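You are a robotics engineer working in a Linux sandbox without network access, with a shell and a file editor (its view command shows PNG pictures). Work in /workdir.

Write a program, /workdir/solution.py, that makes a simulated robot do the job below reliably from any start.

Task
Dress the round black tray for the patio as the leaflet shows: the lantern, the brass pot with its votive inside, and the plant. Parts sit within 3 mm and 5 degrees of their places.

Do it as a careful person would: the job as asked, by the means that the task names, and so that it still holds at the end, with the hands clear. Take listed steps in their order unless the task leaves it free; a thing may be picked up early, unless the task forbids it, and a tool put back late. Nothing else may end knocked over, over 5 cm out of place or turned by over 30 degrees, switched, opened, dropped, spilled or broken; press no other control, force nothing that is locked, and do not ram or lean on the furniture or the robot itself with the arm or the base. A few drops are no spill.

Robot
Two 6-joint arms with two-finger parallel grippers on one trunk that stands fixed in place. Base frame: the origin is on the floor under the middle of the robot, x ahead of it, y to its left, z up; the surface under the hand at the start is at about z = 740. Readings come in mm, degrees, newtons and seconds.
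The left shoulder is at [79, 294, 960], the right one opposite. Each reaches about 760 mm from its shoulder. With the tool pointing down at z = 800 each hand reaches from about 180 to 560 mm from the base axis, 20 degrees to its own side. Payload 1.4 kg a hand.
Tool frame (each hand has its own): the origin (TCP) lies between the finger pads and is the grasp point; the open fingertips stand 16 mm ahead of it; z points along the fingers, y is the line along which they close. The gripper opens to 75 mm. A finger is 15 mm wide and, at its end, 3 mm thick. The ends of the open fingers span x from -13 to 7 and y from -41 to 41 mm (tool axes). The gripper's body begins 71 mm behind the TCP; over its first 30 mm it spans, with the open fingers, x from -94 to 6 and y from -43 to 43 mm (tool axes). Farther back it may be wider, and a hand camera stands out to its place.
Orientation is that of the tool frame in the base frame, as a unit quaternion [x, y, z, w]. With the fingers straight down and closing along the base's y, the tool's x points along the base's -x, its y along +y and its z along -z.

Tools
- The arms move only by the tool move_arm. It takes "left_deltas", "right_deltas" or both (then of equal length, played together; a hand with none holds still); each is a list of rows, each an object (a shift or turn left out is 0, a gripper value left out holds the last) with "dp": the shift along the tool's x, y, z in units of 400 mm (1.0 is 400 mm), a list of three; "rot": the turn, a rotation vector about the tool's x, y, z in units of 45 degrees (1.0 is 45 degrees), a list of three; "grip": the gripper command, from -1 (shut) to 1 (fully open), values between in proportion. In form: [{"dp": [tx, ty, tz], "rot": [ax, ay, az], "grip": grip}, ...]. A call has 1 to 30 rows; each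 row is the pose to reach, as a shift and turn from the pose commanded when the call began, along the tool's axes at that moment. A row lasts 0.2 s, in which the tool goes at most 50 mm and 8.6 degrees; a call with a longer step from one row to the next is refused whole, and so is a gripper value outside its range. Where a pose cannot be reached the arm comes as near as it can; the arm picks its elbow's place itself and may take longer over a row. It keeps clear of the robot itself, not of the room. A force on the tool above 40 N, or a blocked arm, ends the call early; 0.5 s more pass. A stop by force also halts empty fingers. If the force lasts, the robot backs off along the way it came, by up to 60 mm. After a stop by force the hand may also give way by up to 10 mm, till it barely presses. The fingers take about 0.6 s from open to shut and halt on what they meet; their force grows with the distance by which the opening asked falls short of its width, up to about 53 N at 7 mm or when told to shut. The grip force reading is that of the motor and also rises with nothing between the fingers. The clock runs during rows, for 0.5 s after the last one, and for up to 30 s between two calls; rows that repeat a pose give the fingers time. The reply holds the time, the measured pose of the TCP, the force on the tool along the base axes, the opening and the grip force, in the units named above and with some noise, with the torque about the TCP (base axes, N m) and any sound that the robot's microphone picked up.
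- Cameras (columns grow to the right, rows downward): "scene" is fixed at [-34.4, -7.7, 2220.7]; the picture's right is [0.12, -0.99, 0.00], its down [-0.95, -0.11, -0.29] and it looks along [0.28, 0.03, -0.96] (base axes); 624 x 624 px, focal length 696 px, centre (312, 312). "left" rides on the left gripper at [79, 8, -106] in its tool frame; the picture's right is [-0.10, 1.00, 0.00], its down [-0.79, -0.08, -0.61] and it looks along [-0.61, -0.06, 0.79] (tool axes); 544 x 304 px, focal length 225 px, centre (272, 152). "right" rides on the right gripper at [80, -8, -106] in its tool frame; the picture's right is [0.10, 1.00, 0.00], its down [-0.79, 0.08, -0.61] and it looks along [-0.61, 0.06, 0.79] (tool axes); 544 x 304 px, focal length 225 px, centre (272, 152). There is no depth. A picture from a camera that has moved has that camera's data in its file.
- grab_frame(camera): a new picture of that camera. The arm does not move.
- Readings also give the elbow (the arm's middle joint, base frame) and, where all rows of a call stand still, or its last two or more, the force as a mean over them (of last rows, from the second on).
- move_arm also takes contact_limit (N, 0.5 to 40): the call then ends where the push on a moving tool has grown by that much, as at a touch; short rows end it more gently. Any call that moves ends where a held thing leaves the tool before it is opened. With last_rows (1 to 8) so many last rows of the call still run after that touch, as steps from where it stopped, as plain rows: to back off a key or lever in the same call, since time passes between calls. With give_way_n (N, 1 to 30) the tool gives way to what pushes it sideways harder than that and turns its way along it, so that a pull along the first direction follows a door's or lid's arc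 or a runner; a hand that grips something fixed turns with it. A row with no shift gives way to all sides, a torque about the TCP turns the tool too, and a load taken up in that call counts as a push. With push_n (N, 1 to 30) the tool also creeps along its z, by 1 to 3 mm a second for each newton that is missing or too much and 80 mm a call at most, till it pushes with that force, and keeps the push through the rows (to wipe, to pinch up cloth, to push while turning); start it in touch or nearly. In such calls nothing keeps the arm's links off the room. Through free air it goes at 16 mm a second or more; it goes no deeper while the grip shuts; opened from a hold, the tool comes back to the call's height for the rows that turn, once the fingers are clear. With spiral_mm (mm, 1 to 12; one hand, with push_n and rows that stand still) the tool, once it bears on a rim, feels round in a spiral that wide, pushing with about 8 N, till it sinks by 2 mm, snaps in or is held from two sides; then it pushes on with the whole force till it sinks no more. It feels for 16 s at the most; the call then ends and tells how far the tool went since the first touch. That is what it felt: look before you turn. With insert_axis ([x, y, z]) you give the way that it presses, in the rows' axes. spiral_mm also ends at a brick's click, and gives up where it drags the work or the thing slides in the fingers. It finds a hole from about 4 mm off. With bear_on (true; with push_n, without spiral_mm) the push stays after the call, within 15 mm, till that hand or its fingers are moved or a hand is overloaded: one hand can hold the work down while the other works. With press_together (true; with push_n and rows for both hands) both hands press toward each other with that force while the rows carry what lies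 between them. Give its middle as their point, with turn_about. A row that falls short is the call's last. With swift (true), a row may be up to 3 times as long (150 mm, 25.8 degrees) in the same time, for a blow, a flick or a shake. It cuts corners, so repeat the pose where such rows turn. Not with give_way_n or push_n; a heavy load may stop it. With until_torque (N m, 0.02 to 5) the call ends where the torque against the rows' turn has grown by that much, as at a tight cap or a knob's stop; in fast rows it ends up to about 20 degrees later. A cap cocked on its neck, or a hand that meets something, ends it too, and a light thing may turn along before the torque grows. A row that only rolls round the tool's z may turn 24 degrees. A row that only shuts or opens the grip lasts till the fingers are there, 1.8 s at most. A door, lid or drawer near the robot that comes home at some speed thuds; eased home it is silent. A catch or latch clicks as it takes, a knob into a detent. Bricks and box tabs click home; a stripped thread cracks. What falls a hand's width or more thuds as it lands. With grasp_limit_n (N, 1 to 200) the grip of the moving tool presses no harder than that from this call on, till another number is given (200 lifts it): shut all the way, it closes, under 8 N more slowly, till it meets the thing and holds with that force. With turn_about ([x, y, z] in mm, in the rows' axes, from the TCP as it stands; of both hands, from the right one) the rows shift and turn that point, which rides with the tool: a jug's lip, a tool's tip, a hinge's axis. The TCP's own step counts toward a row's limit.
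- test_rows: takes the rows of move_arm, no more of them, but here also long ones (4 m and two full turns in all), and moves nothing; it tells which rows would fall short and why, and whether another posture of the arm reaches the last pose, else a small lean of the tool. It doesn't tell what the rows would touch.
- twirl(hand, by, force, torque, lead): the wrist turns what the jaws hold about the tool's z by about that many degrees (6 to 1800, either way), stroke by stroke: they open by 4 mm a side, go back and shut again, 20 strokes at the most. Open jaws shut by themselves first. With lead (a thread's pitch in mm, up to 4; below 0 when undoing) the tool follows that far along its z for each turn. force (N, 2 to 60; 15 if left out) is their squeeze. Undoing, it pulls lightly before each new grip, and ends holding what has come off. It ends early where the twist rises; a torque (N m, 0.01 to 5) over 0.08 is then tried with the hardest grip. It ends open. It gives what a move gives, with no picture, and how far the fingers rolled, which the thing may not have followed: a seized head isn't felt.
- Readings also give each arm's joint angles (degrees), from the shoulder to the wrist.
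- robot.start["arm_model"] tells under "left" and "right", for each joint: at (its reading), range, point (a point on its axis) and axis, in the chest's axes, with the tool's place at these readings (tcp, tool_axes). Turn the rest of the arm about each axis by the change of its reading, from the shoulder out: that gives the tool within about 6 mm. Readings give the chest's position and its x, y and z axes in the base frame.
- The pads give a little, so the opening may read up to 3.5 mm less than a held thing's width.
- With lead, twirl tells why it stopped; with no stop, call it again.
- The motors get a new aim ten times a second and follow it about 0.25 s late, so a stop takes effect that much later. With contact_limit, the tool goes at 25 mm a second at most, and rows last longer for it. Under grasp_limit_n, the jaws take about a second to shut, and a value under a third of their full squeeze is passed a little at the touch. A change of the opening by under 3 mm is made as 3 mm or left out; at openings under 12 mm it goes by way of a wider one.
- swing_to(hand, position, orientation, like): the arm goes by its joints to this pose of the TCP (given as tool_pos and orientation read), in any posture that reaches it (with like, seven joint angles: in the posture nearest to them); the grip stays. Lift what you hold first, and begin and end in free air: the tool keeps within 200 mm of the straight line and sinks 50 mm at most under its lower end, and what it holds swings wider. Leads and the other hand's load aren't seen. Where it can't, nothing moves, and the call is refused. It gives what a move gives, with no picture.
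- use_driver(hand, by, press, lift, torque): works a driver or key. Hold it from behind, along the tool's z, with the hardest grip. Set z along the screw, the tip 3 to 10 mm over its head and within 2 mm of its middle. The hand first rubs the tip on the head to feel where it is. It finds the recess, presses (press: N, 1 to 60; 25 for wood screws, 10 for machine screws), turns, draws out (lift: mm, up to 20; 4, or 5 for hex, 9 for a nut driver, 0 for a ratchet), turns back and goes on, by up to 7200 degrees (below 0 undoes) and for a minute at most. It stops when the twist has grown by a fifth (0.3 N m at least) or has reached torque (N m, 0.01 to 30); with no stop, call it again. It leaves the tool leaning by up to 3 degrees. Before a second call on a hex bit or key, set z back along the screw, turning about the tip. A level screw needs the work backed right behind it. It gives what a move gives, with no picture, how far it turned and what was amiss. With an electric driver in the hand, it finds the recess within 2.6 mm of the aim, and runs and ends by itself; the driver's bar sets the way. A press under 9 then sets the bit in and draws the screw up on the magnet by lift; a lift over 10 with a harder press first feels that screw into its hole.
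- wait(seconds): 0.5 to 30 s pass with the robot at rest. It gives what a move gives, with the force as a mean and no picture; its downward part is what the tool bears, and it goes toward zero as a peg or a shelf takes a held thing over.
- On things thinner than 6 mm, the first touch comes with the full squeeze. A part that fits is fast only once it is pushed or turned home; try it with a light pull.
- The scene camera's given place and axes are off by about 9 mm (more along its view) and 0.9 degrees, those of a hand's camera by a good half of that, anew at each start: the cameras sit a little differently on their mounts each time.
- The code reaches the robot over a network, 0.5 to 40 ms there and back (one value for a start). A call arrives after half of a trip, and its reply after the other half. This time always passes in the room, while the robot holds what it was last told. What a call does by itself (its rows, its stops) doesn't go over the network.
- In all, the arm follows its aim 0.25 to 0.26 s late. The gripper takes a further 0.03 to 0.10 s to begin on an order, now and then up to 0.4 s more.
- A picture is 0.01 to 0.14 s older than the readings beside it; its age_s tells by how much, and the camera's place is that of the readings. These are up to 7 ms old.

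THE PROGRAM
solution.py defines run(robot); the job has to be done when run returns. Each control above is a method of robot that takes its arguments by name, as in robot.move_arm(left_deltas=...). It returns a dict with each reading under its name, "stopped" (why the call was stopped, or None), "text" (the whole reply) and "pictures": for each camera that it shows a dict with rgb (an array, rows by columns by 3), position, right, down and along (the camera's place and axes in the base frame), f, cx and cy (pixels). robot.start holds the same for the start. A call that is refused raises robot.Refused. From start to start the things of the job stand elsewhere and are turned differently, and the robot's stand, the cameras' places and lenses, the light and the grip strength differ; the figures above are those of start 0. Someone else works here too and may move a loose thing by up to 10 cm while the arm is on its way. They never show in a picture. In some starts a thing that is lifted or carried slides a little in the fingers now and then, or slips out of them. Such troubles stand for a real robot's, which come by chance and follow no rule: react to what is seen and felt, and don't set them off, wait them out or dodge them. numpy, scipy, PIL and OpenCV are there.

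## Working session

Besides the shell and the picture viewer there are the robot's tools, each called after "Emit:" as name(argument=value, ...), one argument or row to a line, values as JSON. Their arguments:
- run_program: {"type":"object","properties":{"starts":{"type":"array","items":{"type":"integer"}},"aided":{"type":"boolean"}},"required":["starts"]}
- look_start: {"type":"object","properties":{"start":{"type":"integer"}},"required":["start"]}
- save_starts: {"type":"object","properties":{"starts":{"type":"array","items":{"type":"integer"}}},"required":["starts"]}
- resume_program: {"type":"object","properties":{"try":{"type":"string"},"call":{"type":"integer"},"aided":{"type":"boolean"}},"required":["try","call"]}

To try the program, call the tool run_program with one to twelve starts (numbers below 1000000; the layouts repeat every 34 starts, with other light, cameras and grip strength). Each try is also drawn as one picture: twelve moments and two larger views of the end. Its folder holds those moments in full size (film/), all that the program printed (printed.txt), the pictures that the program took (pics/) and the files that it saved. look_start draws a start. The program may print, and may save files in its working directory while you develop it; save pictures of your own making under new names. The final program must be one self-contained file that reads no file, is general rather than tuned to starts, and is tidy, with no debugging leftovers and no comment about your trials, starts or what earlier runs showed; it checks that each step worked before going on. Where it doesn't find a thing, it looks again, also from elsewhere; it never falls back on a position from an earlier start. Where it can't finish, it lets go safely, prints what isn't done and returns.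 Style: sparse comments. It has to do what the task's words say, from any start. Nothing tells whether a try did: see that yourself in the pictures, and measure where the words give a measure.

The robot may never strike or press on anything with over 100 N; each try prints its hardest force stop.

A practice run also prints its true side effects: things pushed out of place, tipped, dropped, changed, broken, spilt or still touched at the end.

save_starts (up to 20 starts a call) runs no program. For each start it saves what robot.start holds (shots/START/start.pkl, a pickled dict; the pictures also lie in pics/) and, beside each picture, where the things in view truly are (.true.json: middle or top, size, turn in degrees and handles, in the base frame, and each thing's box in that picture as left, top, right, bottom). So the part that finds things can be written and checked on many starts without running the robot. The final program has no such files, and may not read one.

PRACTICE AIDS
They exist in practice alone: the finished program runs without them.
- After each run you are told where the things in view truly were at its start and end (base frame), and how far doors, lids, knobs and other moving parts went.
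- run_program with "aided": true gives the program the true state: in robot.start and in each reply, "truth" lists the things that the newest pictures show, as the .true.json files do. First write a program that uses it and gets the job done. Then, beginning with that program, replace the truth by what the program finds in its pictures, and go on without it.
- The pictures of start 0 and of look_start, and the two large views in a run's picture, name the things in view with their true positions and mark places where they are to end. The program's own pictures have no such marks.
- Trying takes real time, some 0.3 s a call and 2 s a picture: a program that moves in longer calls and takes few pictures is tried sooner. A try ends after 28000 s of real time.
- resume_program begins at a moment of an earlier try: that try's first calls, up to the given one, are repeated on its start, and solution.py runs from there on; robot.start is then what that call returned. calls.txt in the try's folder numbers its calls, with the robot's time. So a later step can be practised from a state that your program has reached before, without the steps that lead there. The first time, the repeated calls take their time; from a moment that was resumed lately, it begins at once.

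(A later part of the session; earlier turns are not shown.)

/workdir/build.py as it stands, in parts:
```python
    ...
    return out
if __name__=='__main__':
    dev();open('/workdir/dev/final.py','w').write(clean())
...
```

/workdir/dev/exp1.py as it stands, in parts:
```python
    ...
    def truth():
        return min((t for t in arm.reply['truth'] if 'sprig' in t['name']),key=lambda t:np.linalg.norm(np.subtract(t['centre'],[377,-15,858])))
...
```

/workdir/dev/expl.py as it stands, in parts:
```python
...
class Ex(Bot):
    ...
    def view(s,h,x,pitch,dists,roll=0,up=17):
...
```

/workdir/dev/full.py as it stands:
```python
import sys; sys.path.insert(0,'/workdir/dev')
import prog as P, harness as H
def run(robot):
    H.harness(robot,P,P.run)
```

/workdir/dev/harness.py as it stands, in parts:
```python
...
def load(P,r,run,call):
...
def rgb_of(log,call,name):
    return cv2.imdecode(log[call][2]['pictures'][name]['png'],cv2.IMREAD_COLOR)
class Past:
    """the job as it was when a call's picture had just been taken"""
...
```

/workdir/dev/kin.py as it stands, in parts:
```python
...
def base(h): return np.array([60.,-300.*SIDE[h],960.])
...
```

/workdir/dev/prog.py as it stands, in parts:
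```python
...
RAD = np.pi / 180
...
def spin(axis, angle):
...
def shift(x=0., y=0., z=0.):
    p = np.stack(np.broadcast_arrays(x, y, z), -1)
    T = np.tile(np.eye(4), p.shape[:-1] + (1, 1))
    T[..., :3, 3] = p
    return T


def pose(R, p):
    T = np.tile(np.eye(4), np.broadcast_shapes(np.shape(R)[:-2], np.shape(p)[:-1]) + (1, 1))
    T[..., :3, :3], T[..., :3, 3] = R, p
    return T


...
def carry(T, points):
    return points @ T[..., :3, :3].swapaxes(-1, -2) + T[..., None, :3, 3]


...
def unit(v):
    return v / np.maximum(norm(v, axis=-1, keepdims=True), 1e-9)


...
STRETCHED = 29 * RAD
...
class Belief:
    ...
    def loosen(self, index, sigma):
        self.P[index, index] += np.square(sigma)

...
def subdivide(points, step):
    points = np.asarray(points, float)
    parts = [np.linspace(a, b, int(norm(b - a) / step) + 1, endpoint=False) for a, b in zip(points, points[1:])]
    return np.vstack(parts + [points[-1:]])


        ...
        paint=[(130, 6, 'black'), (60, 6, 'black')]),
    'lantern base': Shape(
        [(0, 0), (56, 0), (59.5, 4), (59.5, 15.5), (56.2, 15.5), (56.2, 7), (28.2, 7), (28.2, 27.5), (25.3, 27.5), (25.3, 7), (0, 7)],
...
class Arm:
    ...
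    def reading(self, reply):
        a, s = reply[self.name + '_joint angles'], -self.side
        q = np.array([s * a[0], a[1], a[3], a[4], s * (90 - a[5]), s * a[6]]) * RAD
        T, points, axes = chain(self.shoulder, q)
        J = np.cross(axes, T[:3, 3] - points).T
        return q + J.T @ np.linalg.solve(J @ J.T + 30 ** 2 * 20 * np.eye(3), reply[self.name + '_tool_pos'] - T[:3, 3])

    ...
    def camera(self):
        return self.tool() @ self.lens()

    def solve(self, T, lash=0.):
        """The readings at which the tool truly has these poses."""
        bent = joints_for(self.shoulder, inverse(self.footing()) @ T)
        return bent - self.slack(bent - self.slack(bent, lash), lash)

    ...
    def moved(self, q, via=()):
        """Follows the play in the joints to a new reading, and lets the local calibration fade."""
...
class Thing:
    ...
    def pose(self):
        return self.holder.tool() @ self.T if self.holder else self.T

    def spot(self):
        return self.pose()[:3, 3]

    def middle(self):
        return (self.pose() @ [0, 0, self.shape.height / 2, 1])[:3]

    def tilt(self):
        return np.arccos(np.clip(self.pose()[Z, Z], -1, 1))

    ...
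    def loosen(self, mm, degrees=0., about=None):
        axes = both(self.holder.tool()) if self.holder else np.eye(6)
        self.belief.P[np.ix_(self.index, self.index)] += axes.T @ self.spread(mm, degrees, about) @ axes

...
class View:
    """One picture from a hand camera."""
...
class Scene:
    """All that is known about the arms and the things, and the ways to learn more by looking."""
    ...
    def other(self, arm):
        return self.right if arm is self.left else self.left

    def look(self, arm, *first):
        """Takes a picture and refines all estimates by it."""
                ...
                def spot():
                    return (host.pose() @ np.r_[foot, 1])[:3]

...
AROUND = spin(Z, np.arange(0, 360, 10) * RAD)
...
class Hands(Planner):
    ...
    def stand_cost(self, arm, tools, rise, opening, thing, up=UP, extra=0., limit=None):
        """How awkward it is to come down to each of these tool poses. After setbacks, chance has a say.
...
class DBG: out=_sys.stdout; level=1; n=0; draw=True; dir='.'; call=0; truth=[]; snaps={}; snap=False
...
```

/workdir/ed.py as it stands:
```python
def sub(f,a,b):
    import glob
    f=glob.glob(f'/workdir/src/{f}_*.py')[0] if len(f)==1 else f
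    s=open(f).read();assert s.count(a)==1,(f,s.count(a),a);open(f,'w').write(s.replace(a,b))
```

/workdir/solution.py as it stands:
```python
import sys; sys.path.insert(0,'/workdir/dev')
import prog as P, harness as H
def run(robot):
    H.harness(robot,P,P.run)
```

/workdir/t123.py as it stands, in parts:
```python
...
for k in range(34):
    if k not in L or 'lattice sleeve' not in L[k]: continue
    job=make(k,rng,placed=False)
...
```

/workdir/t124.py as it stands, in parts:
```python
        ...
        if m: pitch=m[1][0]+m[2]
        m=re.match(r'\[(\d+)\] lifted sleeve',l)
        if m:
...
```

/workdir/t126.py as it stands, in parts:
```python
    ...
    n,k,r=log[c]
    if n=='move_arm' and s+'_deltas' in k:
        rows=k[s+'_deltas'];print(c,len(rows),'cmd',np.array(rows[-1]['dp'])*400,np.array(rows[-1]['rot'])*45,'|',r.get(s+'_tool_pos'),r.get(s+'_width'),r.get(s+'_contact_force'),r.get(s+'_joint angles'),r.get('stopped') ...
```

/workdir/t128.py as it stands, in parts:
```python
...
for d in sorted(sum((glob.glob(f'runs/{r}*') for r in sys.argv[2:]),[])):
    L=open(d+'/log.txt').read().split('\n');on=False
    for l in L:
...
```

View /workdir/tmp/sheet.png

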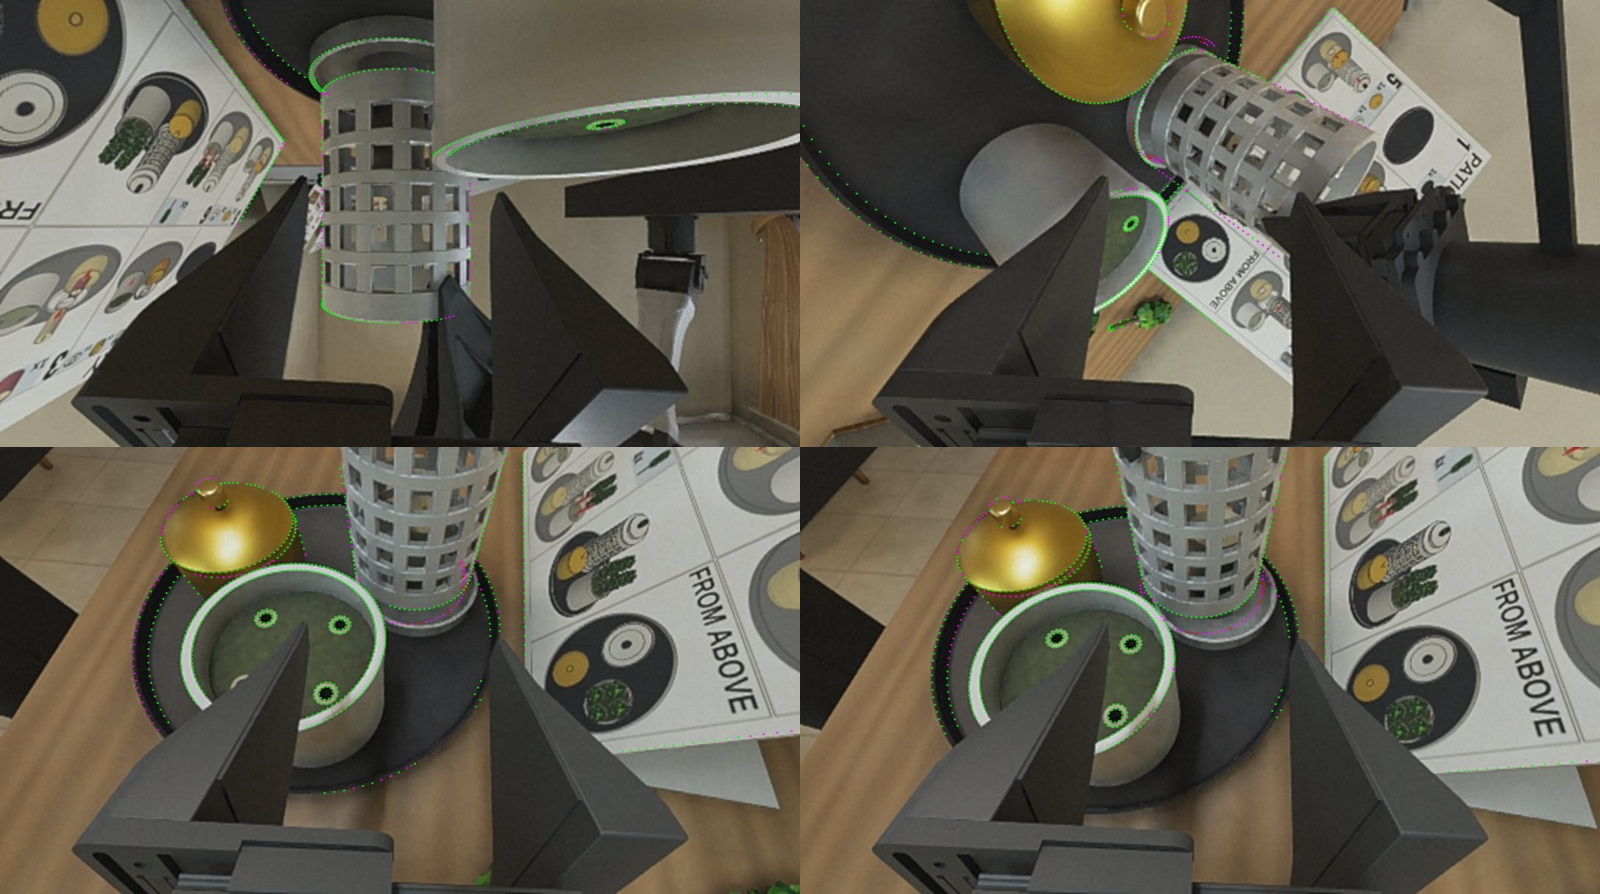

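```bash
cd /workdir && cat dev/harness.py; sed -n 1,68p src/d_vision.py; grep -n "fades" src/b_shapes.py | head; cat dev/hooks.py | head -70
```

```text
import sys,pickle,traceback,time,os,json
import numpy as np,cv2
class Proxy:
    def __init__(s,robot,DBG):
        s.r=robot;s.start=robot.start;s.Refused=robot.Refused;s.log=[('start',{},robot.start)];s.D=DBG;s.seen=[];s.note(robot.start)
    def note(s,r):
        new=r.get('truth') or []
        s.seen=[t for t in s.seen if not any(t['name']==x['name'] and ('sprig' != t['name'][-5:] or np.linalg.norm(np.subtract(t['centre'],x['centre']))<25) for x in new)]+list(new)
        s.D.truth=s.seen
    def __getattr__(s,n):
        if n.startswith('__'): raise AttributeError(n)
        def f(**k):
            r=getattr(s.r,n)(**k);s.D.call+=1;s.log.append((n,k,dict(r,pictures={c:dict(p,png=cv2.imencode('.png',p['rgb'])[1],rgb=None) for c,p in r.get('pictures',{}).items()})))
            if n=='grab_frame': s.note(r)
            return r
        return f
def snapshot(job,name):
    r=job.robot;job.robot=None;pickle.dump(job,open(name,'wb'));job.robot=r
def harness(robot,P,body):
    P.DBG.out=open('log.txt','w');P.DBG.snap=True;P.DBG.snaps={};P.DBG.call=P.DBG.n=0;r=Proxy(robot,P.DBG);t=time.process_time()
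    try: body(r)
    except Exception:
        print(traceback.format_exc()[-600:]);P.dbg(traceback.format_exc())
    P.dbg('END cpu',time.process_time()-t,'calls',P.DBG.call)
    pickle.dump([(n,k,{'truth':x.get('truth')}) for n,k,x in r.log],open('truth.pkl','wb'))
    pickle.dump(r.log,open('log.pkl','wb'));pickle.dump(P.DBG.snaps,open('snaps.pkl','wb'))
def report(P,job,truth=None):
    truth=truth or P.DBG.truth
    for t in job.known():
        c=(t.pose()@[0,0,t.shape.height/2,1])[:3] if t.name!='leaflet' else (t.pose()@[96,0,132,1])[:3]
        m=[x for x in truth if x['name'].endswith(t.name)]
        if m:
            x=min(m,key=lambda x:np.linalg.norm(c-x['centre']));z=t.pose()[:3,2]
            yaw=np.arctan2(z[1],z[0]) if t.name=='sprig' else np.arctan2(*t.pose()[1::-1,0])
            P.dbg('REP',t.name,c,'err',c-x['centre'],'tilt',t.tilt()/P.RAD,x['tilt'],'yaw',yaw/P.RAD,x['yaw'])
    P.dbg('unknown',[t.name for t in [*job.parts.values(),*job.sprigs] if t.T is None])
class Replay:
    """replays a logged run, as long as the calls are of the same kind"""
    class Refused(Exception): pass
    def __init__(s,d): s.log=pickle.load(open(d+'/log.pkl','rb'));s.start=s.log[0][2];s.k=0
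    def __getattr__(s,n):
        if n.startswith('__'): raise AttributeError(n)
        def f(**k):
            s.k+=1;assert s.log[s.k][0]==n,(s.k,n);return s.log[s.k][2]
        return f
def load(P,r,run,call):
    job=pickle.load(open(f'/workdir/runs/{run}/job{call}.pkl','rb'));job.robot=r;P.DBG.call=call
    for t in [*job.parts.values(),*job.sprigs]: t.shape=P.SHAPES[t.name]
    fresh=object.__new__(P.Job);r0=pickle.load(open(f'/workdir/shots/0/start.pkl','rb'))
    class R: start=r0
    fresh.__init__(R)
    for k,v in vars(fresh).items():
        if not hasattr(job,k): setattr(job,k,v)
    for a,b in zip([*job.arms,*job.parts.values(),*job.sprigs],[*fresh.arms,*fresh.parts.values(),*fresh.sprigs]):
        for k,v in vars(b).items():
            if not hasattr(a,k): setattr(a,k,v)
    for n,s in fresh.seats.items(): s.host=job.parts[s.host.name];job.seats[n]=s
    return job

def rgb_of(log,call,name):
    return cv2.imdecode(log[call][2]['pictures'][name]['png'],cv2.IMREAD_COLOR)
class Past:
    """the job as it was when a call's picture had just been taken"""
    def __init__(s,run):
        import glob
        d=sorted(glob.glob(f'/workdir/runs/{run}*'))[0];s.log=pickle.load(open(d+'/log.pkl','rb'));s.snaps=pickle.load(open(d+'/snaps.pkl','rb'));s.dir=d
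    def at(s,call):
        job,arm,first=pickle.loads(s.snaps[call]);pic=dict(s.log[call][2]['pictures'][arm.name]);pic['rgb']=rgb_of(s.log,call,arm.name)
        class R:
            def grab_frame(_,camera): return {'pictures':{camera:pic}}
        job.robot=R();return job,arm,first


# ---------------------------------------------------------------- seeing

WOOD = np.array([.56, .44, .31])


class Thing:
    """A thing and its pose: in the room, or in the tool frame of the arm that holds it."""

    def __init__(self, belief, name):
        self.belief, self.name, self.shape = belief, name, SHAPES[name]
        self.index = belief.add(self, np.zeros(6))
        self.T = self.holder = None
        self.missed, self.shaded = 0, False

    def nudge(self, step):
        if self.T is not None:
            self.T = nudged(self.T, step)

    def put(self, T, sigma):
        self.T, self.holder, self.missed, self.shaded = T, None, 0, False
        self.belief.reset(self.index, sigma)

    def pose(self):
        return self.holder.tool() @ self.T if self.holder else self.T

    def spot(self):
        return self.pose()[:3, 3]

    def middle(self):
        return (self.pose() @ [0, 0, self.shape.height / 2, 1])[:3]

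    def tilt(self):
        return np.arccos(np.clip(self.pose()[Z, Z], -1, 1))

    def jacobian(self):
        J = self.holder.jacobian(self.spot()) if self.holder else np.zeros((6, len(self.belief.P)))
        J[:, self.index] = both(self.holder.tool()) if self.holder else np.eye(6)
        return J

    def spread(self, mm, degrees, about=None):
        """The covariance of a shift and a turn about some point, along the room's axes. Fingers leave little play across them."""
        root = np.diag(sigmas(mm, degrees))
        if self.holder:
            tool = self.holder.tool()
            root, about = both(tool) * [1, .4, 1, .6, 1, .6] @ both(tool).T @ root, tool[:3, 3]
        root = lever(np.zeros(3) if about is None else self.spot() - about) @ root
        return root @ root.T

    def loosen(self, mm, degrees=0., about=None):
        axes = both(self.holder.tool()) if self.holder else np.eye(6)
        self.belief.P[np.ix_(self.index, self.index)] += axes.T @ self.spread(mm, degrees, about) @ axes

    def hand_to(self, arm):
        """From now on it rides with this arm, or with None stands in the room."""
        T, J = self.pose(), self.jacobian()
        if arm:
            J = both(arm.tool()).T @ (J - arm.jacobian(T[:3, 3]))
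            T = inverse(arm.tool()) @ T
            arm.held = self
            arm.friction.expect_load(self.shape.kg)
        elif self.holder:
            self.holder.held = None
            self.holder.friction.expect_load(0)
        self.belief.remap(self.index, J)
        self.T, self.holder = T, arm

18:    paint: radius, height and colour. fades: a tint that is lost in the hand's shadow.
24:                 tip=False, give=0., fades=None, waist=None):
27:        self.tip, self.give, self.fades = tip, give, fades
147:        paint=[(14, 79, 'cream'), (14, 40, 'cream'), (14, 5, 'cream')], kg=.08, fades=PALE, waist=40),
165:        [(20, 4, 20, 40, PINK)], paint=[(18.5, 42, 'pink'), (7, 40, 'cream')], kg=.05, fades=PINK, waist=22),
# dev hooks: logging + overlays
import pickle as _pk, os as _os, sys as _sys, time as _time
np.set_printoptions(precision=2,suppress=True,linewidth=220)
class DBG: out=_sys.stdout; level=1; n=0; draw=True; dir='.'; call=0; truth=[]; snaps={}; snap=False
_ALL={**SHAPES,"prop":PROP,"slab":SLAB[0]};_NAMES={id(s):n for n,s in _ALL.items()}
def _shape(n): return _ALL[n]
Shape.__reduce__=lambda s:(_shape,(_NAMES[id(s)],))
_HOLDS=[*HOLDS.values(),BY_LEAVES,BY_STEM,ASKEW,*TURNING["votive"],*TURNING["candle"]]
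def _hold(k): return _HOLDS[k]
Hold.__reduce__=lambda s:(_hold,(_HOLDS.index(s),))
def dbg(*a,level=1,trace=False):
    if trace:
        import traceback;a=(*a,'Error',traceback.format_exc())
    if level<=DBG.level or DBG.out is not _sys.stdout: print(('' if level==1 else '    ')+f'[{DBG.call}]',*[round(float(x),2) if isinstance(x,(float,np.floating)) else x for x in a],file=DBG.out,flush=True)
def overlay(job,view,z=2):
    im=cv2.resize(view.rgb,None,fx=z,fy=z,interpolation=cv2.INTER_CUBIC);cam=view.camera
    for t in job.known():
        f=view.fits.get(t);T=inverse(cam)@t.pose()
        if f is None: continue
        col=(0,255,0) if f.match>.45 else (255,0,0)
        for p,d in zip(pixels(carry(T,f.edges[:,:3])),f.d): cv2.circle(im,tuple(((p+.5)*z*8-4).astype(int)),5,col if abs(d)<.9 else (255,0,255),-1,cv2.LINE_AA,3)
    return im
def dbg_view(job,view,when,first=()):
    if when=='before':
        DBG.n+=1
        if DBG.snap:
            r=job.robot;job.robot=None;DBG.snaps[DBG.call]=_pk.dumps((job,view.arm,first));job.robot=r
        return
    dbg('look',DBG.n,view.arm.name,' '.join(f"{t.name[:3]}{t.name[-1]}:{f.count}/{f.match*100:.0f}" for t,f in view.fits.items() if f))
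    o=''
    for t in first:
        if t.T is None: continue
        c=(t.pose()@[0,0,t.shape.height/2,1])[:3];m=[x for x in DBG.truth if x['name'].endswith(t.name)]
        if m: x=min(m,key=lambda x:norm(c-x['centre']));o+=f" | {t.name} true {np.array(x['centre']).astype(int)} t{x['tilt']} y{x['yaw']:.0f} err {np.round(c-x['centre'],1)} t{t.tilt()/RAD:.1f}"
    if o: dbg('   ',o)
    if DBG.draw: cv2.imwrite(f'{DBG.dir}/v{DBG.call:03d}.jpg',overlay(job,view)[...,::-1],[1,85])
```

```bash
cd /workdir && python - <<'EOF'
from ed import sub
sub('c', '''            self.command, self.width = part[-1], self.reply[self.name + '_width']
''', '''            self.command, self.width = part[-1], self.reply[self.name + '_width']
            idle = self.job.other(self)
            idle.moved(idle.reading(self.reply))  # it may creep
''')
sub('g', '''        tools = shift(*seat.spot()) @ AROUND @ grasp
        return tools, self.stand_cost(arm, tools, max(seat.hover, hold.depth + 12), hold.width + 10, thing)
''', '''        tools = shift(*seat.spot()) @ AROUND @ grasp
        unsteady = 3 * np.nan_to_num(np.maximum(1 - (arm.solve(tools)[:, 2] - STRETCHED) / (35 * RAD), 0)) ** 2
        return tools, self.stand_cost(arm, tools, max(seat.hover, hold.depth + 12), hold.width + 10, thing, extra=unsteady)
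''')
EOF
python build.py dev
cat > t129.py <<'EOF'
# replay of sleeve insertions with variants of the estimator
import sys,glob,re,pickle;import numpy as np
sys.path[:0]=['dev'];import prog as P,harness as H
from multiprocessing import Pool
P.DBG.draw=False;P.DBG.level=0
np.set_printoptions(precision=1,suppress=True,linewidth=220)
track0=P.Scene.track;vis0=P.View.visible;fit0=P.View.fit
def spans(d):
    on=None
    for l in open(d+'/log.txt'):
        m=re.match(r'\[(\d+)\] lifted sleeve',l)
        if m: on=int(m[1])
        m=re.match(r'\[(\d+)\] (placed sleeve|TROUBLE)',l)
        if m and on: yield on,int(m[1]);on=None
def replay(past,a,b,V,limit=14):
    job,arm,first=past.at(a);th=job.parts['sleeve'];base=job.parts['lantern base'];w=job.other(arm);eyeflag=[None]
    def track(self,view,thing,follow=False):
        if thing is th and view.arm is arm and 'own' not in V: return None
        if thing is th and view.arm is w:
            if 'skip' in eyeflag: return None
            if 'noslide' in V: follow=False
        return track0(self,view,thing,follow)
    P.Scene.track=track
    def vis(self,shape,T,others=(),shaded=False):
        e=vis0(self,shape,T,others,shaded)
        if shape is th.shape and self.arm is w and 'either' in V and len(e): e[(e[:,2]>3)&(e[:,2]<147),6:]=P.ANY,P.EITHER
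        if shape is th.shape and self.arm is w and 'eitherall' in V and len(e): e[:,6:]=P.ANY,P.EITHER
        return e
    P.View.visible=vis
    job.look(arm,th);out=[];last=None;nw=0;truth={}
    for c in range(a+1,b):
        n,k,r=past.log[c]
        if n=='move_arm':
            mv=job.left if 'left_deltas' in k else job.right;last=mv
            mv.moved(mv.reading(r));mv.width=r[mv.name+'_width']
            if 'creep' in V: o=job.other(mv);o.moved(o.reading(r))
            if arm.width>12: break
            continue
        eye=job.left if k['camera']=='left' else job.right
        pic=dict(r['pictures'][eye.name]);pic['rgb']=H.rgb_of(past.log,c,eye.name)
        class R:
            def grab_frame(_,camera): return {'pictures':{camera:pic}}
        job.robot=R();eyeflag[:]=[]
        if eye is arm: th.loosen((.2,.2,.7),.5)
        else:
            nw+=last is w
            dd=eye.camera()[:3,3]-th.spot();far=abs(np.arctan2(dd[1],dd[0]))>130*P.RAD
            if 'none' in V or ('side' in V and far) or ('once' in V and last is not w): eyeflag.append('skip')
            if last is w and nw%2==1: th.loosen((1.5,1.5,2),2) if 'tight' not in V else th.loosen((1,1,1),1)
            else: th.loosen((0,0,.5),0)
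        pre=[job.planter,job.tray] if 'statics' in V and eye is w else []
        v=job.look(eye,*pre,base,th);last=None
        for t in r.get('truth') or []: truth[t['name']]=np.array(t['centre'])
        if 'lantern base' in truth and any(t['name']=='lattice sleeve' for t in r.get('truth') or []):
            e=(th.middle()-truth['lattice sleeve'])-((base.pose()@[0,0,14,1])[:3]-truth['lantern base']);tt=[t['tilt'] for t in r['truth'] if t['name']=='lattice sleeve'][0]
            f=v.fits.get(th)
            if nw>=2: out.append((np.hypot(*e[:2]),e[2],th.tilt()/P.RAD-tt,f.match if f and eye is w else np.nan))
        if len(out)>=limit: break
    return np.array(out)
VS=[v.split('+') for v in sys.argv[1:]]
def one(d):
    past=H.Past(d[5:]);res=[]
    for a,b in spans(d):
        row=[replay(past,a,b,V,8) for V in VS]
        if len(row[0]): res.append((d[-3:],a,[(r[:,0].mean(),abs(r[:,1]).mean(),np.nanmean(r[:,3]) if np.isfinite(r[:,3]).any() else 0) for r in row]))
    return res
if __name__=='__main__':
    with Pool(4) as p: R=sum(p.map(one,sorted(glob.glob('runs/035*'))),[])
    for n,a,row in R: print(n,a,' | '.join('%4.1f %4.1f %.2f'%x for x in row))
    print(VS);print('mean   ',' | '.join('%4.1f %4.1f %.2f'%tuple(x) for x in np.mean([r[2] for r in R],0)))
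    print('median ',' | '.join('%4.1f %4.1f %.2f'%tuple(x) for x in np.median([r[2] for r in R],0)))
EOF
nproc; time OMP_NUM_THREADS=1 python t129.py x creep creep+statics creep+statics+either creep+statics+side creep+none creep+own creep+own+none 2>&1 | tail -25
```

```text
2
344 343  0.8  1.0 0.94 |  1.0  1.3 0.94 |  1.1  1.4 0.95 |  1.4  1.6 0.95 |  1.5  1.5 0.94 |  3.1  1.5 0.00 |  0.5  0.6 0.95 |  0.6  0.3 0.00
349 219  1.5  1.6 0.87 |  1.3  1.3 0.89 |  1.4  1.3 0.87 |  1.5  1.4 0.96 |  1.5  1.3 0.89 |  1.9  1.4 0.00 |  1.3  1.3 0.89 |  1.9  1.4 0.00
350 264  3.4 16.9 0.17 |  2.9  3.1 0.37 |  2.9  3.3 0.36 |  1.3  2.1 0.69 |  1.4  0.4 0.36 |  1.4  0.4 0.00 |  2.9  3.1 0.37 |  1.4  0.4 0.00
350 299  2.5  1.0 0.69 |  2.2  0.5 0.70 |  2.2  0.5 0.70 |  1.4  0.6 0.77 |  2.2  0.5 0.70 |  0.9  0.5 0.00 |  2.2  0.5 0.70 |  0.9  0.5 0.00
350 496 11.2  2.2 0.96 | 11.5  1.0 0.93 | 11.4  1.0 0.91 | 11.2  2.1 0.98 | 11.0  1.7 0.98 |  3.1  1.1 0.00 | 11.5  1.0 0.93 |  3.1  1.1 0.00
350 659  1.0  1.0 0.55 |  0.8  0.8 0.58 |  0.8  0.9 0.58 |  0.6  1.6 0.69 |  4.4  3.0 0.52 | 10.2  3.1 0.00 |  0.8  0.8 0.58 | 10.2  3.1 0.00
350 867  1.4  2.8 0.74 |  0.8  1.9 0.76 |  0.8  1.9 0.75 |  0.6  1.7 0.80 |  0.8  1.9 0.75 |  1.1  1.2 0.00 |  0.8  1.9 0.76 |  1.1  1.2 0.00
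351 260  1.1  1.0 0.84 |  0.8  0.9 0.84 |  0.9  1.0 0.85 |  1.2  1.5 0.88 |  1.1  1.0 0.85 |  0.6  0.3 0.00 |  0.7  0.3 0.84 |  0.7  0.1 0.00
354 253  0.8  1.6 0.91 |  0.8  1.9 0.90 |  0.8  1.8 0.90 |  0.8  1.9 0.93 |  0.6  1.1 0.88 |  0.8  0.5 0.00 |  0.6  0.5 0.89 |  0.8  0.5 0.00
356 240  0.7  2.2 0.86 |  0.4  1.0 0.84 |  0.5  1.6 0.87 |  0.6  1.4 0.89 |  0.4  0.9 0.83 |  0.4  0.4 0.00 |  0.4  0.5 0.85 |  0.4  0.5 0.00
363 244  0.6  0.9 0.67 |  0.6  0.8 0.69 |  0.6  0.7 0.70 |  0.5  1.0 0.78 |  0.5  0.8 0.68 |  0.9  0.4 0.00 |  0.8  0.4 0.68 |  0.9  0.4 0.00
363 599  1.1  0.6 0.67 |  1.0  0.5 0.67 |  1.0  0.5 0.67 |  0.8 12.6 0.74 |  1.0  0.5 0.67 |  1.2  0.4 0.00 |  1.0  0.5 0.67 |  1.2  0.4 0.00
367 302  1.5  0.6 0.66 |  0.7  2.0 0.68 |  0.8  1.9 0.69 |  1.4  1.4 0.78 |  1.0  1.1 0.73 |  0.9  0.4 0.00 |  0.5  0.5 0.70 |  1.0  0.5 0.00
371 293  1.0  1.5 0.73 |  0.7  0.8 0.75 |  0.7  0.8 0.74 |  0.8  0.7 0.80 |  0.8  0.8 0.74 |  0.9  0.8 0.00 |  0.6  0.6 0.75 |  0.6  0.6 0.00
372 222  1.4  0.7 0.73 |  0.8  1.5 0.69 |  0.7  1.7 0.66 |  0.8 16.8 0.76 |  0.7  1.7 0.66 |  1.5  0.4 0.00 |  1.1  0.4 0.80 |  1.4  0.4 0.00
[['x'], ['creep'], ['creep', 'statics'], ['creep', 'statics', 'either'], ['creep', 'statics', 'side'], ['creep', 'none'], ['creep', 'own'], ['creep', 'own', 'none']]
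mean     2.0  2.4 0.73 |  1.7  1.3 0.75 |  1.8  1.4 0.75 |  1.7  3.2 0.82 |  1.9  1.2 0.75 |  1.9  0.9 0.00 |  1.7  0.9 0.76 |  1.7  0.8 0.00
median   1.1  1.0 0.73 |  0.8  1.0 0.75 |  0.8  1.3 0.74 |  0.8  1.6 0.80 |  1.0  1.1 0.74 |  1.1  0.5 0.00 |  0.8  0.5 0.76 |  1.0  0.5 0.00
real	2m7.977s
user	4m5.543s
sys	0m2.149s
```

```bash
cd /workdir && awk '/^\[46[0-9]\]|^\[4[7-9][0-9]\]|^\[50[0-8]\]/' runs/035_start350/log.txt | cut -c1-210; python - <<'EOF'
import pickle
log=pickle.load(open('/workdir/runs/035_start350/truth.pkl','rb'))
last=None
for c in range(355,720):
    for t in log[c][2].get('truth') or []:
        if t['name']=='lantern base' and t['centre']!=last: last=t['centre'];print(c,last,end='; ')
EOF
```

```text
[461] look 206 left land:225/71 plar:195/96 blok:94/93 sprg:14/79 sprg:16/94
[461]      | sleeve true [536  36 827] t0 y39 err [18.9  3.  -0.4] t0.1 | lantern lid true [536  35 916] t0 y-55 err [18.8  4.8 -0.2] t0.2
[463] look 207 left slee:15/67 land:160/73 leat:48/100 tray:148/98 potd:28/71 lane:28/82 plar:181/97 blok:47/100 sprg:18/100 sprg:14/93
[463]      | sleeve true [536  36 827] t0 y39 err [19.2  3.2 -0.4] t0.1 | lantern lid true [536  35 916] t0 y-55 err [18.2  5.4 -0.1] t0.2
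[463] over lantern lid [-1.18  1.02  0.16] 0.22
[463] placed lantern lid [('lantern base', np.float64(1.2)), ('candle', np.float64(1.7)), ('sleeve', np.float64(4.1)), ('lantern lid', np.float64(2.6))]
[463] UNSTACK sleeve
[465] look 208 left land:178/72 leat:36/94 tray:152/98 potd:46/74 lane:28/82 plar:165/94 blok:68/100 sprg:18/94 sprg:14/93 sprg:16/100
[465]      | lantern lid true [536  35 916] t0 y-55 err [18.1  5.4  0. ] t0.2
[465] choose lantern lid left 0.81 pitch 40.0
[467] look 209 left land:213/76 leat:16/69 plar:151/99 blok:95/100 sprg:18/100 sprg:16/94
[467]      | lantern lid true [536  35 916] t0 y-55 err [18.1  5.2  0. ] t0.2
[469] look 210 left land:236/75 plar:191/97 blok:96/96 sprg:16/88
[469]      | lantern lid true [536  35 916] t0 y-55 err [18.2  5.2 -0. ] t0.3
[471] look 211 left land:218/59 slee:21/43 plar:223/97 blok:95/80 sprg:16/94
[471]      | lantern lid true [536  35 916] t0 y-55 err [18.2  5.1 -0.1] t0.3
[471] at grasp [-0.1   0.08 -0.2  -0.16 -0.09 -0.07]
[473] gripped lantern lid 22.8
[474] look 212 left land:215/62 slee:21/43 plar:222/98 blok:95/75 sprg:16/94
[474]      | lantern lid true [536  35 916] t0 y-55 err [18.1  5.3  0.3] t0.3
[476] look 213 left land:215/65 slee:135/54 plar:197/99 blok:96/95 sprg:16/88
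[476]      | lantern lid true [531  38 943] t2 y-55 err [18.5  4.5 -0.8] t1.7
[476] lifted lantern lid 22.8 [ 0.    0.22 -0.5  -0.15  0.06 -0.02]
[479] look 214 left land:213/84 leat:26/100 tray:21/33
[479]      | lantern lid true [523 337 785] t1 y-26 err [15.3  5.4 -1.5] t0.7
[483] look 215 left land:216/86 leat:29/93 tray:19/42
[483]      | lantern lid true [525 337 761] t0 y-26 err [15.6  6.  -0.7] t0.0
[485] look 216 left slee:209/95 leat:38/87 tray:123/95 potd:62/81 lane:74/62 pott:21/76 plar:212/94 cane:50/80 sprg:18/100 sprg:16/94
[485]      | sleeve true [536  36 827] t0 y39 err [18.7  4.1 -0.4] t0.1
[485] choose sleeve left 6.82 pitch 40.0
[485] choose sleeve left 6.82 pitch 40.0
[487] look 217 left slee:284/68 leat:15/100 plar:247/99 blok:100/92 sprg:18/100 sprg:16/88 sprg:16/100
[487]      | sleeve true [536  36 827] t0 y39 err [18.4  4.3 -0.4] t0.1
[489] look 218 left slee:291/68 plar:305/97 blok:101/80 sprg:16/100 sprg:16/81
[489]      | sleeve true [536  36 827] t0 y39 err [18.4  4.3 -0.4] t0.1
[491] look 219 left slee:37/62 tray:18/89 plar:305/92 blok:98/65 sprg:16/100 sprg:16/75
[491]      | sleeve true [536  36 827] t0 y39 err [18.4  4.4 -0.4] t0.1
[491] at grasp [-0.21  0.17  0.7  -0.3  -0.23  0.  ]
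[493] gripped sleeve 6.5
[494] look 220 left slee:51/33 tray:17/65 plar:307/92 blok:98/61 sprg:16/100 sprg:16/81
[494]      | sleeve true [544  33 828] t1 y32 err [10.4  7.4 -1.4] t0.1
[496] look 221 left plar:122/99 blok:97/100 sprg:16/100 sprg:16/75 sprg:16/81
[496]      | sleeve true [540  36 927] t0 y32 err [11.3  7.3 -0.4] t0.9
[496] lifted sleeve 6.5 [ 2.96 -1.5  -0.76  0.25  0.74  0.13]
[498] look 222 left plar:126/98 blok:97/98 sprg:16/81 sprg:16/88
[498]      | lantern base true [546  32 759] t0 y-27 err [ 7.8  9.3 -0.5] t0.1 | sleeve true [541  31 927] t0 y28 err [10.   9.3 -1. ] t0.8
[500] look 223 left plar:294/96 blok:101/76 sprg:16/81
[500]      | lantern base true [546  32 759] t0 y-27 err [ 7.8  9.3 -0.5] t0.1 | sleeve true [542  34 854] t1 y28 err [10.2  7.1 -0.2] t0.1
[500] over sleeve [-1.36 -0.23 27.32] 0.15
[503] look 224 right lane:39/38 slee:87/57 tray:60/95 potd:74/86 leat:46/100 plar:128/92 sprg:14/79
[503]      | lantern base true [546  32 759] t0 y-27 err [ 7.8  9.3 -0.5] t0.1 | sleeve true [541  35 852] t1 y28 err [ 6.4 -0.1 -4.6] t3.5
[503] over sleeve [-10.24  -8.74  21.03] 3.5
[505] moved sleeve 0.21 0.91 [12.65 -3.88 -1.71  1.21  3.11 -1.15]
[505] look 225 right lane:38/13 slee:66/91 tray:108/72 leat:48/92 plar:282/100 potd:81/74 pott:35/57
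[505]      | lantern base true [546  32 759] t0 y-27 err [ 7.7  9.3 -0.5] t0.1 | sleeve true [541  36 850] t1 y28 err [17.8  1.1  3.1] t1.0
[505] over sleeve [ 6.35 -3.91 26.65] 0.95
[507] look 226 left tray:16/44 plar:283/91 blok:81/69 sprg:16/88
[507]      | lantern base true [546  32 759] t0 y-27 err [ 7.7  9.3 -0.5] t0.1 | sleeve true [537  38 845] t1 y28 err [17.1  5.  -2.1] t0.3
[508] look 227 right lane:34/12 slee:69/94 tray:109/84 leat:49/94 plar:282/99 potd:81/79 pott:36/58
[508]      | lantern base true [546  32 759] t0 y-27 err [ 7.7  9.3 -0.5] t0.1 | sleeve true [537  38 845] t1 y28 err [18.1  5.2 -2.1] t1.0
[508] over sleeve [ 2.12  0.85 16.41] 0.97
355 [536.0, 36.0, 759.0]; 492 [546.0, 32.0, 759.0]; 518 [547.0, 32.0, 759.0]; 637 [548.0, 32.0, 759.0]; 706 [552.0, 31.0, 759.0]; 
```

```bash
cd /workdir && cat > t130.py <<'EOF'
# how far wall-held things are shoved by the grip, by pitch
import sys,glob,re,pickle;import numpy as np
sys.path[:0]=['dev'];import prog as P,harness as H
np.set_printoptions(precision=1,suppress=True,linewidth=220)
T={'sleeve':'lattice sleeve','pot':'brass pot','planter':'round planter'};rows=[]
for d in sorted(glob.glob('runs/03[1345]*')+glob.glob('runs/028*')):
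    try: past=H.Past(d[5:])
    except Exception as e: continue
    for l in open(d+'/log.txt'):
        m=re.match(r'\[(\d+)\] gripped (sleeve|pot|planter) \d',l)
        if not m: continue
        c=int(m[1]);b=max(k for k in past.snaps if k<c);a=min(k for k in past.snaps if k>c)
        tr=lambda k:[t for t in past.log[k][2].get('truth') or [] if t['name']==T[m[2]]]
        if not(tr(a) and tr(b)): continue
        try: j0,arm0,_=past.at(b);j1,arm1,_=past.at(a)
        except Exception as e: continue
        tool=arm0.tool();f=P.unit(np.cross(tool[:3,1],[0,0,1.]));f*=np.sign(f@-tool[:3,0]) if 0 else 1
        fw=P.unit(np.cross([0,0,1.],tool[:3,1]));pitch=np.arctan2(tool[:3,2]@fw,-tool[2,2])/P.RAD
        if tool[:3,0]@fw>0: fw=-fw;pitch=-pitch
        th=j0.parts[m[2]];rad=P.unit((th.spot()-tool[:3,3])@tool[:3,1]*tool[:3,1])
        mv=np.subtract(tr(a)[0]['centre'],tr(b)[0]['centre']);hand=arm1.tool()[:3,3]-tool[:3,3]
        rows.append((m[2],int(round(pitch/8)*8),mv@fw,mv@rad,hand@fw,hand@rad,d[5:]))
pickle.dump(rows,open('tmp/shove.pkl','wb'))
for n in T:
    for p in sorted({r[1] for r in rows if r[0]==n}):
        a=np.array([r[2:6] for r in rows if r[0]==n and r[1]==p]);print(n,p,len(a),'thing fw,in',a[:,:2].mean(0),'sd',a[:,:2].std(0),'hand',a[:,2:].mean(0),'|',a[:,0][:14])
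EOF
time OMP_NUM_THREADS=1 python t130.py; grep -n "^FINGER" -A3 src/*.py | head -20
```

```text
sleeve 16 3 thing fw,in [1.7 0.1] sd [0.6 0.3] hand [ 0.  -0.2] | [2.  0.8 2.2]
sleeve 24 6 thing fw,in [4.5 0.3] sd [1.6 0.9] hand [ 0.9 -0.5] | [7.1 4.  3.9 6.  1.9 4.4]
sleeve 32 19 thing fw,in [4.3 1.9] sd [1.9 1.5] hand [0.5 0. ] | [2.8 5.  1.6 3.7 3.  4.  4.9 5.2 4.  5.6 6.7 6.5 9.3 1.7]
sleeve 40 11 thing fw,in [6.9 3.4] sd [2.1 1.7] hand [0.8 0.4] | [6.7 6.6 8.6 6.4 4.7 8.7 3.4 8.2 9.2 3.8 9.3]
sleeve 48 4 thing fw,in [5.7 3.4] sd [2.3 1.4] hand [0.6 0.7] | [2.6 4.4 6.9 8.6]
pot 8 13 thing fw,in [1.7 0.9] sd [1.3 0.6] hand [ 0.  -0.1] | [1.3 2.3 1.2 0.  1.8 3.6 3.4 0.8 2.1 0.6 1.  0.2 4.4]
pot 16 18 thing fw,in [2.3 1.5] sd [1.  0.7] hand [ 0.1 -0.1] | [1.7 1.  0.5 2.6 1.1 3.6 2.2 2.8 3.6 1.8 3.2 2.7 2.1 1.7]
pot 24 1 thing fw,in [4.2 1.7] sd [0. 0.] hand [ 0.  -0.2] | [4.2]
planter 8 1 thing fw,in [ 0.5 -0.9] sd [0. 0.] hand [ 0.4 -0.1] | [0.5]
planter 16 26 thing fw,in [0.9 0. ] sd [1.2 0.5] hand [0.2 0. ] | [ 0.9  0.   0.   0.9  0.   0.  -0.6  1.   0.   0.   0.8  1.8  2.2  2.1]
src/b_shapes.py:130:FINGER = np.array([[-42, 0, -37.9], [-16.7, 0, 1.6], [-4.5, 0, 15.4], [5.7, 0, 15.3], [7.2, 2.1, 14.1],
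src/b_shapes.py-131-                   [9.3, 5.7, -15.4], [12.5, 18.1, -53.8], [17.4, 15.1, -63.2]])
src/b_shapes.py-132-OPEN = 75.
src/b_shapes.py-133-LEAVES, SPRIG_DEPTH = 101., 34.
--
src/c_arm.py:9:FINGER_CUTS = ((16, -4.5, 6, 2.5), (9, -10, 7.5, 3), (1, -17, 8, 3.8), (-8, -23, 9, 5), (-17, -29, 9.5, 6.3),
src/c_arm.py-10-               (-28, -36, 10.5, 10), (-40, -48, 11.5, 14), (-52, -68, 12.5, 18), (-62, -94, 14, 18))
src/c_arm.py:11:FINGER_DOTS = np.array([(x, y, z) for z, back, front, thick in FINGER_CUTS
src/c_arm.py-12-                        for x in np.linspace(back, front, int((front - back) / 22) + 2) for y in (0, thick)])
src/c_arm.py-13-BODY_BALLS = np.array([(x, y, -76, 15) for x in (-76, -44, -8) for y in (-30, 0, 30)]
src/c_arm.py-14-                      + [(-44, 0, z, 33) for z in (-100, -130, -160, -185)] + [(-80, 0, -100, 16)]
--
src/h_sprigs.py:5:FINGERTIP = np.array([-4.5, 0, 16])
src/h_sprigs.py-6-
src/h_sprigs.py-7-
src/h_sprigs.py-8-class Gardener(Hands):
real	0m6.328s
user	0m3.489s
sys	0m1.815s
```

```bash
cd /workdir && python - <<'EOF'
import sys;sys.path[:0]=['dev'];from prog import *
for name,wall,tips,top in ('sleeve',51.1,124,149.5),('pot',50.5,38,61.5),('planter',53.7,80.5,97):
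  for pitch in (-35,-15,0,8,16,24,32,40,48):
    T=spin(Y,np.pi-pitch*RAD);pad=carry(T,subdivide(FINGER[:7]*[1,0,1],1));lift=tips-pad[:,Z].min();ins=pad[pad[:,Z]+lift<top,X]
    mid=(ins.min()+ins.max())/2
    print(name,pitch,'chord %.1f..%.1f'%(ins.min(),ins.max()),'pad-mid %.1f'%(carry(T,np.array([[-1.,0,7]]))[0,X]-mid),'tcp-mid %.1f'%(carry(T,np.array([[-3.,0,0]]))[0,X]-mid),'sag %.1f'%(np.ptp(ins)**2/16/wall))
EOF
grep -h "lifted sleeve\|choose sleeve" runs/03[345]*/log.txt | grep -B1 lifted | grep -v "^--" | paste - - | awk '{print $7, $11,$12,$13,$14,$15,$16,$17,$18}' | sort -n | head -60
```

```text
sleeve -35 chord -14.0..56.1 pad-mid -24.3 tcp-mid -18.6 sag 6.0
sleeve -15 chord -10.6..31.9 pad-mid -11.5 tcp-mid -7.8 sag 2.2
sleeve 0 chord -8.9..23.7 pad-mid -6.4 tcp-mid -4.4 sag 1.3
sleeve 8 chord -10.3..20.5 pad-mid -3.1 tcp-mid -2.1 sag 1.2
sleeve 16 chord -11.8..18.2 pad-mid -0.3 tcp-mid -0.3 sag 1.1
sleeve 24 chord -13.8..16.4 pad-mid 2.5 tcp-mid 1.5 sag 1.1
sleeve 32 chord -16.6..15.0 pad-mid 5.4 tcp-mid 3.3 sag 1.2
sleeve 40 chord -21.2..13.8 pad-mid 9.0 tcp-mid 6.0 sag 1.5
sleeve 48 chord -27.1..14.5 pad-mid 12.2 tcp-mid 8.3 sag 2.1
pot -35 chord -14.0..56.1 pad-mid -24.3 tcp-mid -18.6 sag 6.1
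pot -15 chord -10.6..29.7 pad-mid -10.4 tcp-mid -6.7 sag 2.0
pot 0 chord -8.7..22.6 pad-mid -5.9 tcp-mid -3.9 sag 1.2
pot 8 chord -9.9..19.7 pad-mid -2.9 tcp-mid -1.9 sag 1.1
pot 16 chord -11.2..17.6 pad-mid -0.4 tcp-mid -0.4 sag 1.0
pot 24 chord -12.9..16.1 pad-mid 2.2 tcp-mid 1.2 sag 1.0
pot 32 chord -15.5..15.0 pad-mid 4.8 tcp-mid 2.8 sag 1.1
pot 40 chord -19.1..13.8 pad-mid 7.9 tcp-mid 5.0 sag 1.3
pot 48 chord -24.0..14.5 pad-mid 10.6 tcp-mid 6.8 sag 1.8
planter -35 chord -14.0..42.3 pad-mid -17.4 tcp-mid -11.7 sag 3.7
planter -15 chord -10.6..22.4 pad-mid -6.7 tcp-mid -3.0 sag 1.3
planter 0 chord -8.2..18.3 pad-mid -4.0 tcp-mid -2.0 sag 0.8
planter 8 chord -8.5..16.2 pad-mid -1.9 tcp-mid -0.9 sag 0.7
planter 16 chord -8.8..14.8 pad-mid -0.1 tcp-mid -0.1 sag 0.6
planter 24 chord -9.2..14.2 pad-mid 1.3 tcp-mid 0.3 sag 0.6
planter 32 chord -10.2..13.7 pad-mid 2.8 tcp-mid 0.8 sag 0.7
planter 40 chord -12.2..13.6 pad-mid 4.6 tcp-mid 1.6 sag 0.8
planter 48 chord -15.3..14.5 pad-mid 6.3 tcp-mid 2.4 sag 1.0
16.0 6.0 [-1.42 -2.22 -0.49 0.67 -0.02 -0.11] 
16.0 6.3 [-1.79 1.7 -0.19 -0.46 0.02 0.73] 
16.0 6.5 [-3.25 1.67 -0.79 -0.3 -0.03 0.86] 
24.0 5.8 [-3.93 -4.85 0.98 -0.05 -0.36 -4.74] 
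24.0 5.9 [-4.28 5.26 -1.62 -2.11 -0.31 0.28] 
24.0 6.1 [-5.13 4.47 0.91 0.16 -0.6 4.31] 
24.0 6.4 [-2.25 2.78 1.96 1.43 0.53 5.25] 
24.0 6.4 [-2.99 3.25 1.25 0.37 0.38 3.51] 
24.0 6.5 [-3.89 -3.14 1.45 -1.21 0.03 -5.33] 
32.0 5.2 [-4.04 -6.54 1.46 -1.02 -0.34 -5.89] 
32.0 5.2 [-4.18 -5.36 0.76 -0.14 -0.06 -4.13] 
32.0 5.4 [-1.83 -2.65 -0.84 -1.3 0.84 -3.83] 
32.0 5.4 [-6.16 -7.49 0.85 0.72 -0.76 -4.23] 
32.0 5.7 [-3.43 -2.38 1.41 -0.88 -0.04 -2.47] 
32.0 5.9 [-1.76 -4.43 2.02 -1.41 0.34 -4.91] 
32.0 5.9 [-5. -2.33 3.72 -2.83 -0.27 -5.95] 
32.0 5.9 [-5.41 2.48 2.03 1.78 -0.44 4.38] 
32.0 6.0 [-2.05 1.36 4.27 0.67 0.26 1.57] 
32.0 6.1 [-2.85 3.33 3.19 1.23 -0.23 4.14] 
32.0 6.1 [-4.86 4.33 0.06 1.13 -0.45 4.75] 
32.0 6.2 [-3.5 -1.96 1.79 -1.27 0.23 -2.91] 
32.0 6.3 [-3.81 1.91 2.51 0.8 -0.12 2.42] 
32.0 6.3 [-4.91 -4.6 0.49 -0.48 0.09 -3.87] 
32.0 6.3 [-6.05 4.55 0.22 0.79 -0.58 4.14] 
32.0 6.4 [-7.88 2.99 0.8 1.9 -0.71 4.3 ]
32.0 6.5 [-3.73 -2.76 1.8 -1.48 0.19 -3.99] 
32.0 6.5 [-5.84 -2.76 -0.57 -0.63 -0.26 -2.64] 
40.0 5.7 [ 3.32 2.09 -0.12 -0.14 0.39 0.41]
40.0 5.8 [-8.05 -7.77 5.98 -0.26 -1.44 -4.84] 
40.0 5.9 [-4.4 0.04 5.3 1.7 -0.76 2.08] 
40.0 6.2 [ 3.82 0.23 1.24 -2.4 2.53 -2.47]
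40.0 6.3 [ 0.63 1. 0.46 -0.08 0.34 0.37]
40.0 6.5 [ 2.96 -1.5 -0.76 0.25 0.74 0.13]
40.0 6.5 [-1.79 0.2 2.79 1.76 0.2 2.04] 
40.0 6.5 [-10.31 6.54 5.05 1.46 -2.12 5.64] 
40.0 6.5 [-4.01 -1.06 5.31 -2.88 -0.31 -4.13] 
40.0 6.6 [-1.22 3.41 2.97 2.48 1.35 4.65] 
40.0 6.8 [-3.35 0.41 2.23 2.23 0.27 2.67] 
40.0 6.8 [-4.82 0.7 2.28 1.53 -0.24 2.36] 
48.0 7.2 [-5.24 3.71 7.23 4.33 -0.96 4.99] 
48.0 7.4 [-5.21 0.45 6.87 3.12 -1.4 2.97] 
48.0 7.8 [-7.17 5.86 5.4 4.01 0.34 4.56] 
```

```bash
cd /workdir && time OMP_NUM_THREADS=1 python t129.py creep+noslide creep+either+noslide creep+either+noslide+once creep+either+noslide+tight creep+eitherall+noslide creep+noslide+once creep+either+noslide+own 2>&1 | tail -25
```

```text
344 343  1.0  1.3 0.94 |  1.4  1.6 0.95 |  0.9  2.3 0.95 |  1.4  1.6 0.95 |  1.4  1.6 0.94 |  0.6  2.2 0.94 |  0.6  0.7 0.95
349 219  1.3  1.3 0.89 |  1.5  1.4 0.97 |  1.2  2.0 0.99 |  1.3  1.3 0.96 |  1.1  1.2 0.96 |  0.8  1.6 0.85 |  1.5  1.4 0.97
350 264  2.9  3.1 0.37 |  1.2  1.9 0.65 |  1.4  1.8 0.64 |  1.3  2.1 0.67 |  1.2  2.0 0.80 |  3.5  4.2 0.26 |  1.2  1.9 0.65
350 299  2.2  0.5 0.70 |  1.4  0.7 0.76 |  1.1  1.4 0.79 |  1.4  0.7 0.76 |  1.2  0.9 0.77 |  2.2  1.2 0.69 |  1.4  0.7 0.76
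350 496  8.4  6.0 0.19 | 11.2  2.1 0.99 | 10.5  2.5 0.97 |  8.1  5.8 0.21 | 11.1  2.1 0.97 |  8.4  6.0 0.21 | 11.2  2.1 0.99
350 659  0.8  0.8 0.58 |  0.6  1.6 0.69 |  0.9  1.6 0.60 |  0.6  1.5 0.70 |  0.6  1.5 0.83 |  1.3  1.1 0.51 |  0.6  1.6 0.69
350 867  0.8  1.9 0.76 |  0.5  1.7 0.79 |  0.7  1.8 0.70 |  0.5  1.7 0.81 |  0.5  1.7 0.82 |  1.2  2.2 0.72 |  0.5  1.7 0.79
351 260  0.8  0.9 0.84 |  1.2  1.4 0.88 |  1.1  1.5 0.85 |  1.2  1.4 0.87 |  1.2  1.4 0.88 |  0.8  1.0 0.84 |  0.8  0.5 0.88
354 253  0.8  1.9 0.90 |  0.8  1.9 0.92 |  1.4  2.5 0.88 |  0.7  1.8 0.92 |  0.8  1.8 0.91 |  1.4  2.3 0.88 |  0.6  0.5 0.90
356 240  0.4  1.0 0.84 |  0.7  1.6 0.90 |  0.8  2.4 0.90 |  0.7  1.6 0.90 |  0.6  1.2 0.97 |  0.8  1.4 0.85 |  0.3  0.5 0.89
363 244  0.6  0.8 0.69 |  0.5  1.1 0.76 |  0.4  1.6 0.71 |  0.5  1.1 0.76 |  0.7  0.9 0.83 |  0.4  1.3 0.68 |  0.7  0.4 0.76
363 599  1.0  0.5 0.67 |  0.7  1.2 0.76 |  0.6  1.2 0.60 |  0.7  1.2 0.75 |  0.7  1.2 0.77 |  1.0  0.9 0.59 |  0.7  1.2 0.76
367 302  0.7  2.0 0.68 |  1.5  1.6 0.79 |  1.8  1.8 0.80 |  1.3  1.3 0.80 |  1.5  1.7 0.80 |  0.9  2.2 0.64 |  1.0  0.5 0.76
371 293  0.7  0.8 0.75 |  0.7  0.9 0.80 |  0.7  0.8 0.83 |  0.7  0.8 0.80 |  0.7  1.0 0.91 |  0.7  0.8 0.78 |  0.6  0.6 0.82
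372 222  0.8  1.5 0.69 |  0.8  1.1 0.81 |  0.7  1.4 0.61 |  0.9  0.9 0.84 |  0.8  1.0 0.85 |  0.9  1.5 0.50 |  1.0  0.4 0.84
[['creep', 'noslide'], ['creep', 'either', 'noslide'], ['creep', 'either', 'noslide', 'once'], ['creep', 'either', 'noslide', 'tight'], ['creep', 'eitherall', 'noslide'], ['creep', 'noslide', 'once'], ['creep', 'either', 'noslide', 'own']]
mean     1.5  1.6 0.70 |  1.7  1.4 0.83 |  1.6  1.8 0.79 |  1.4  1.6 0.78 |  1.6  1.4 0.87 |  1.7  2.0 0.66 |  1.5  1.0 0.83
median   0.8  1.3 0.70 |  0.8  1.6 0.80 |  0.9  1.8 0.80 |  0.9  1.4 0.80 |  0.8  1.4 0.85 |  0.9  1.5 0.69 |  0.7  0.7 0.82
real	1m36.661s
user	3m0.320s
sys	0m1.487s
```

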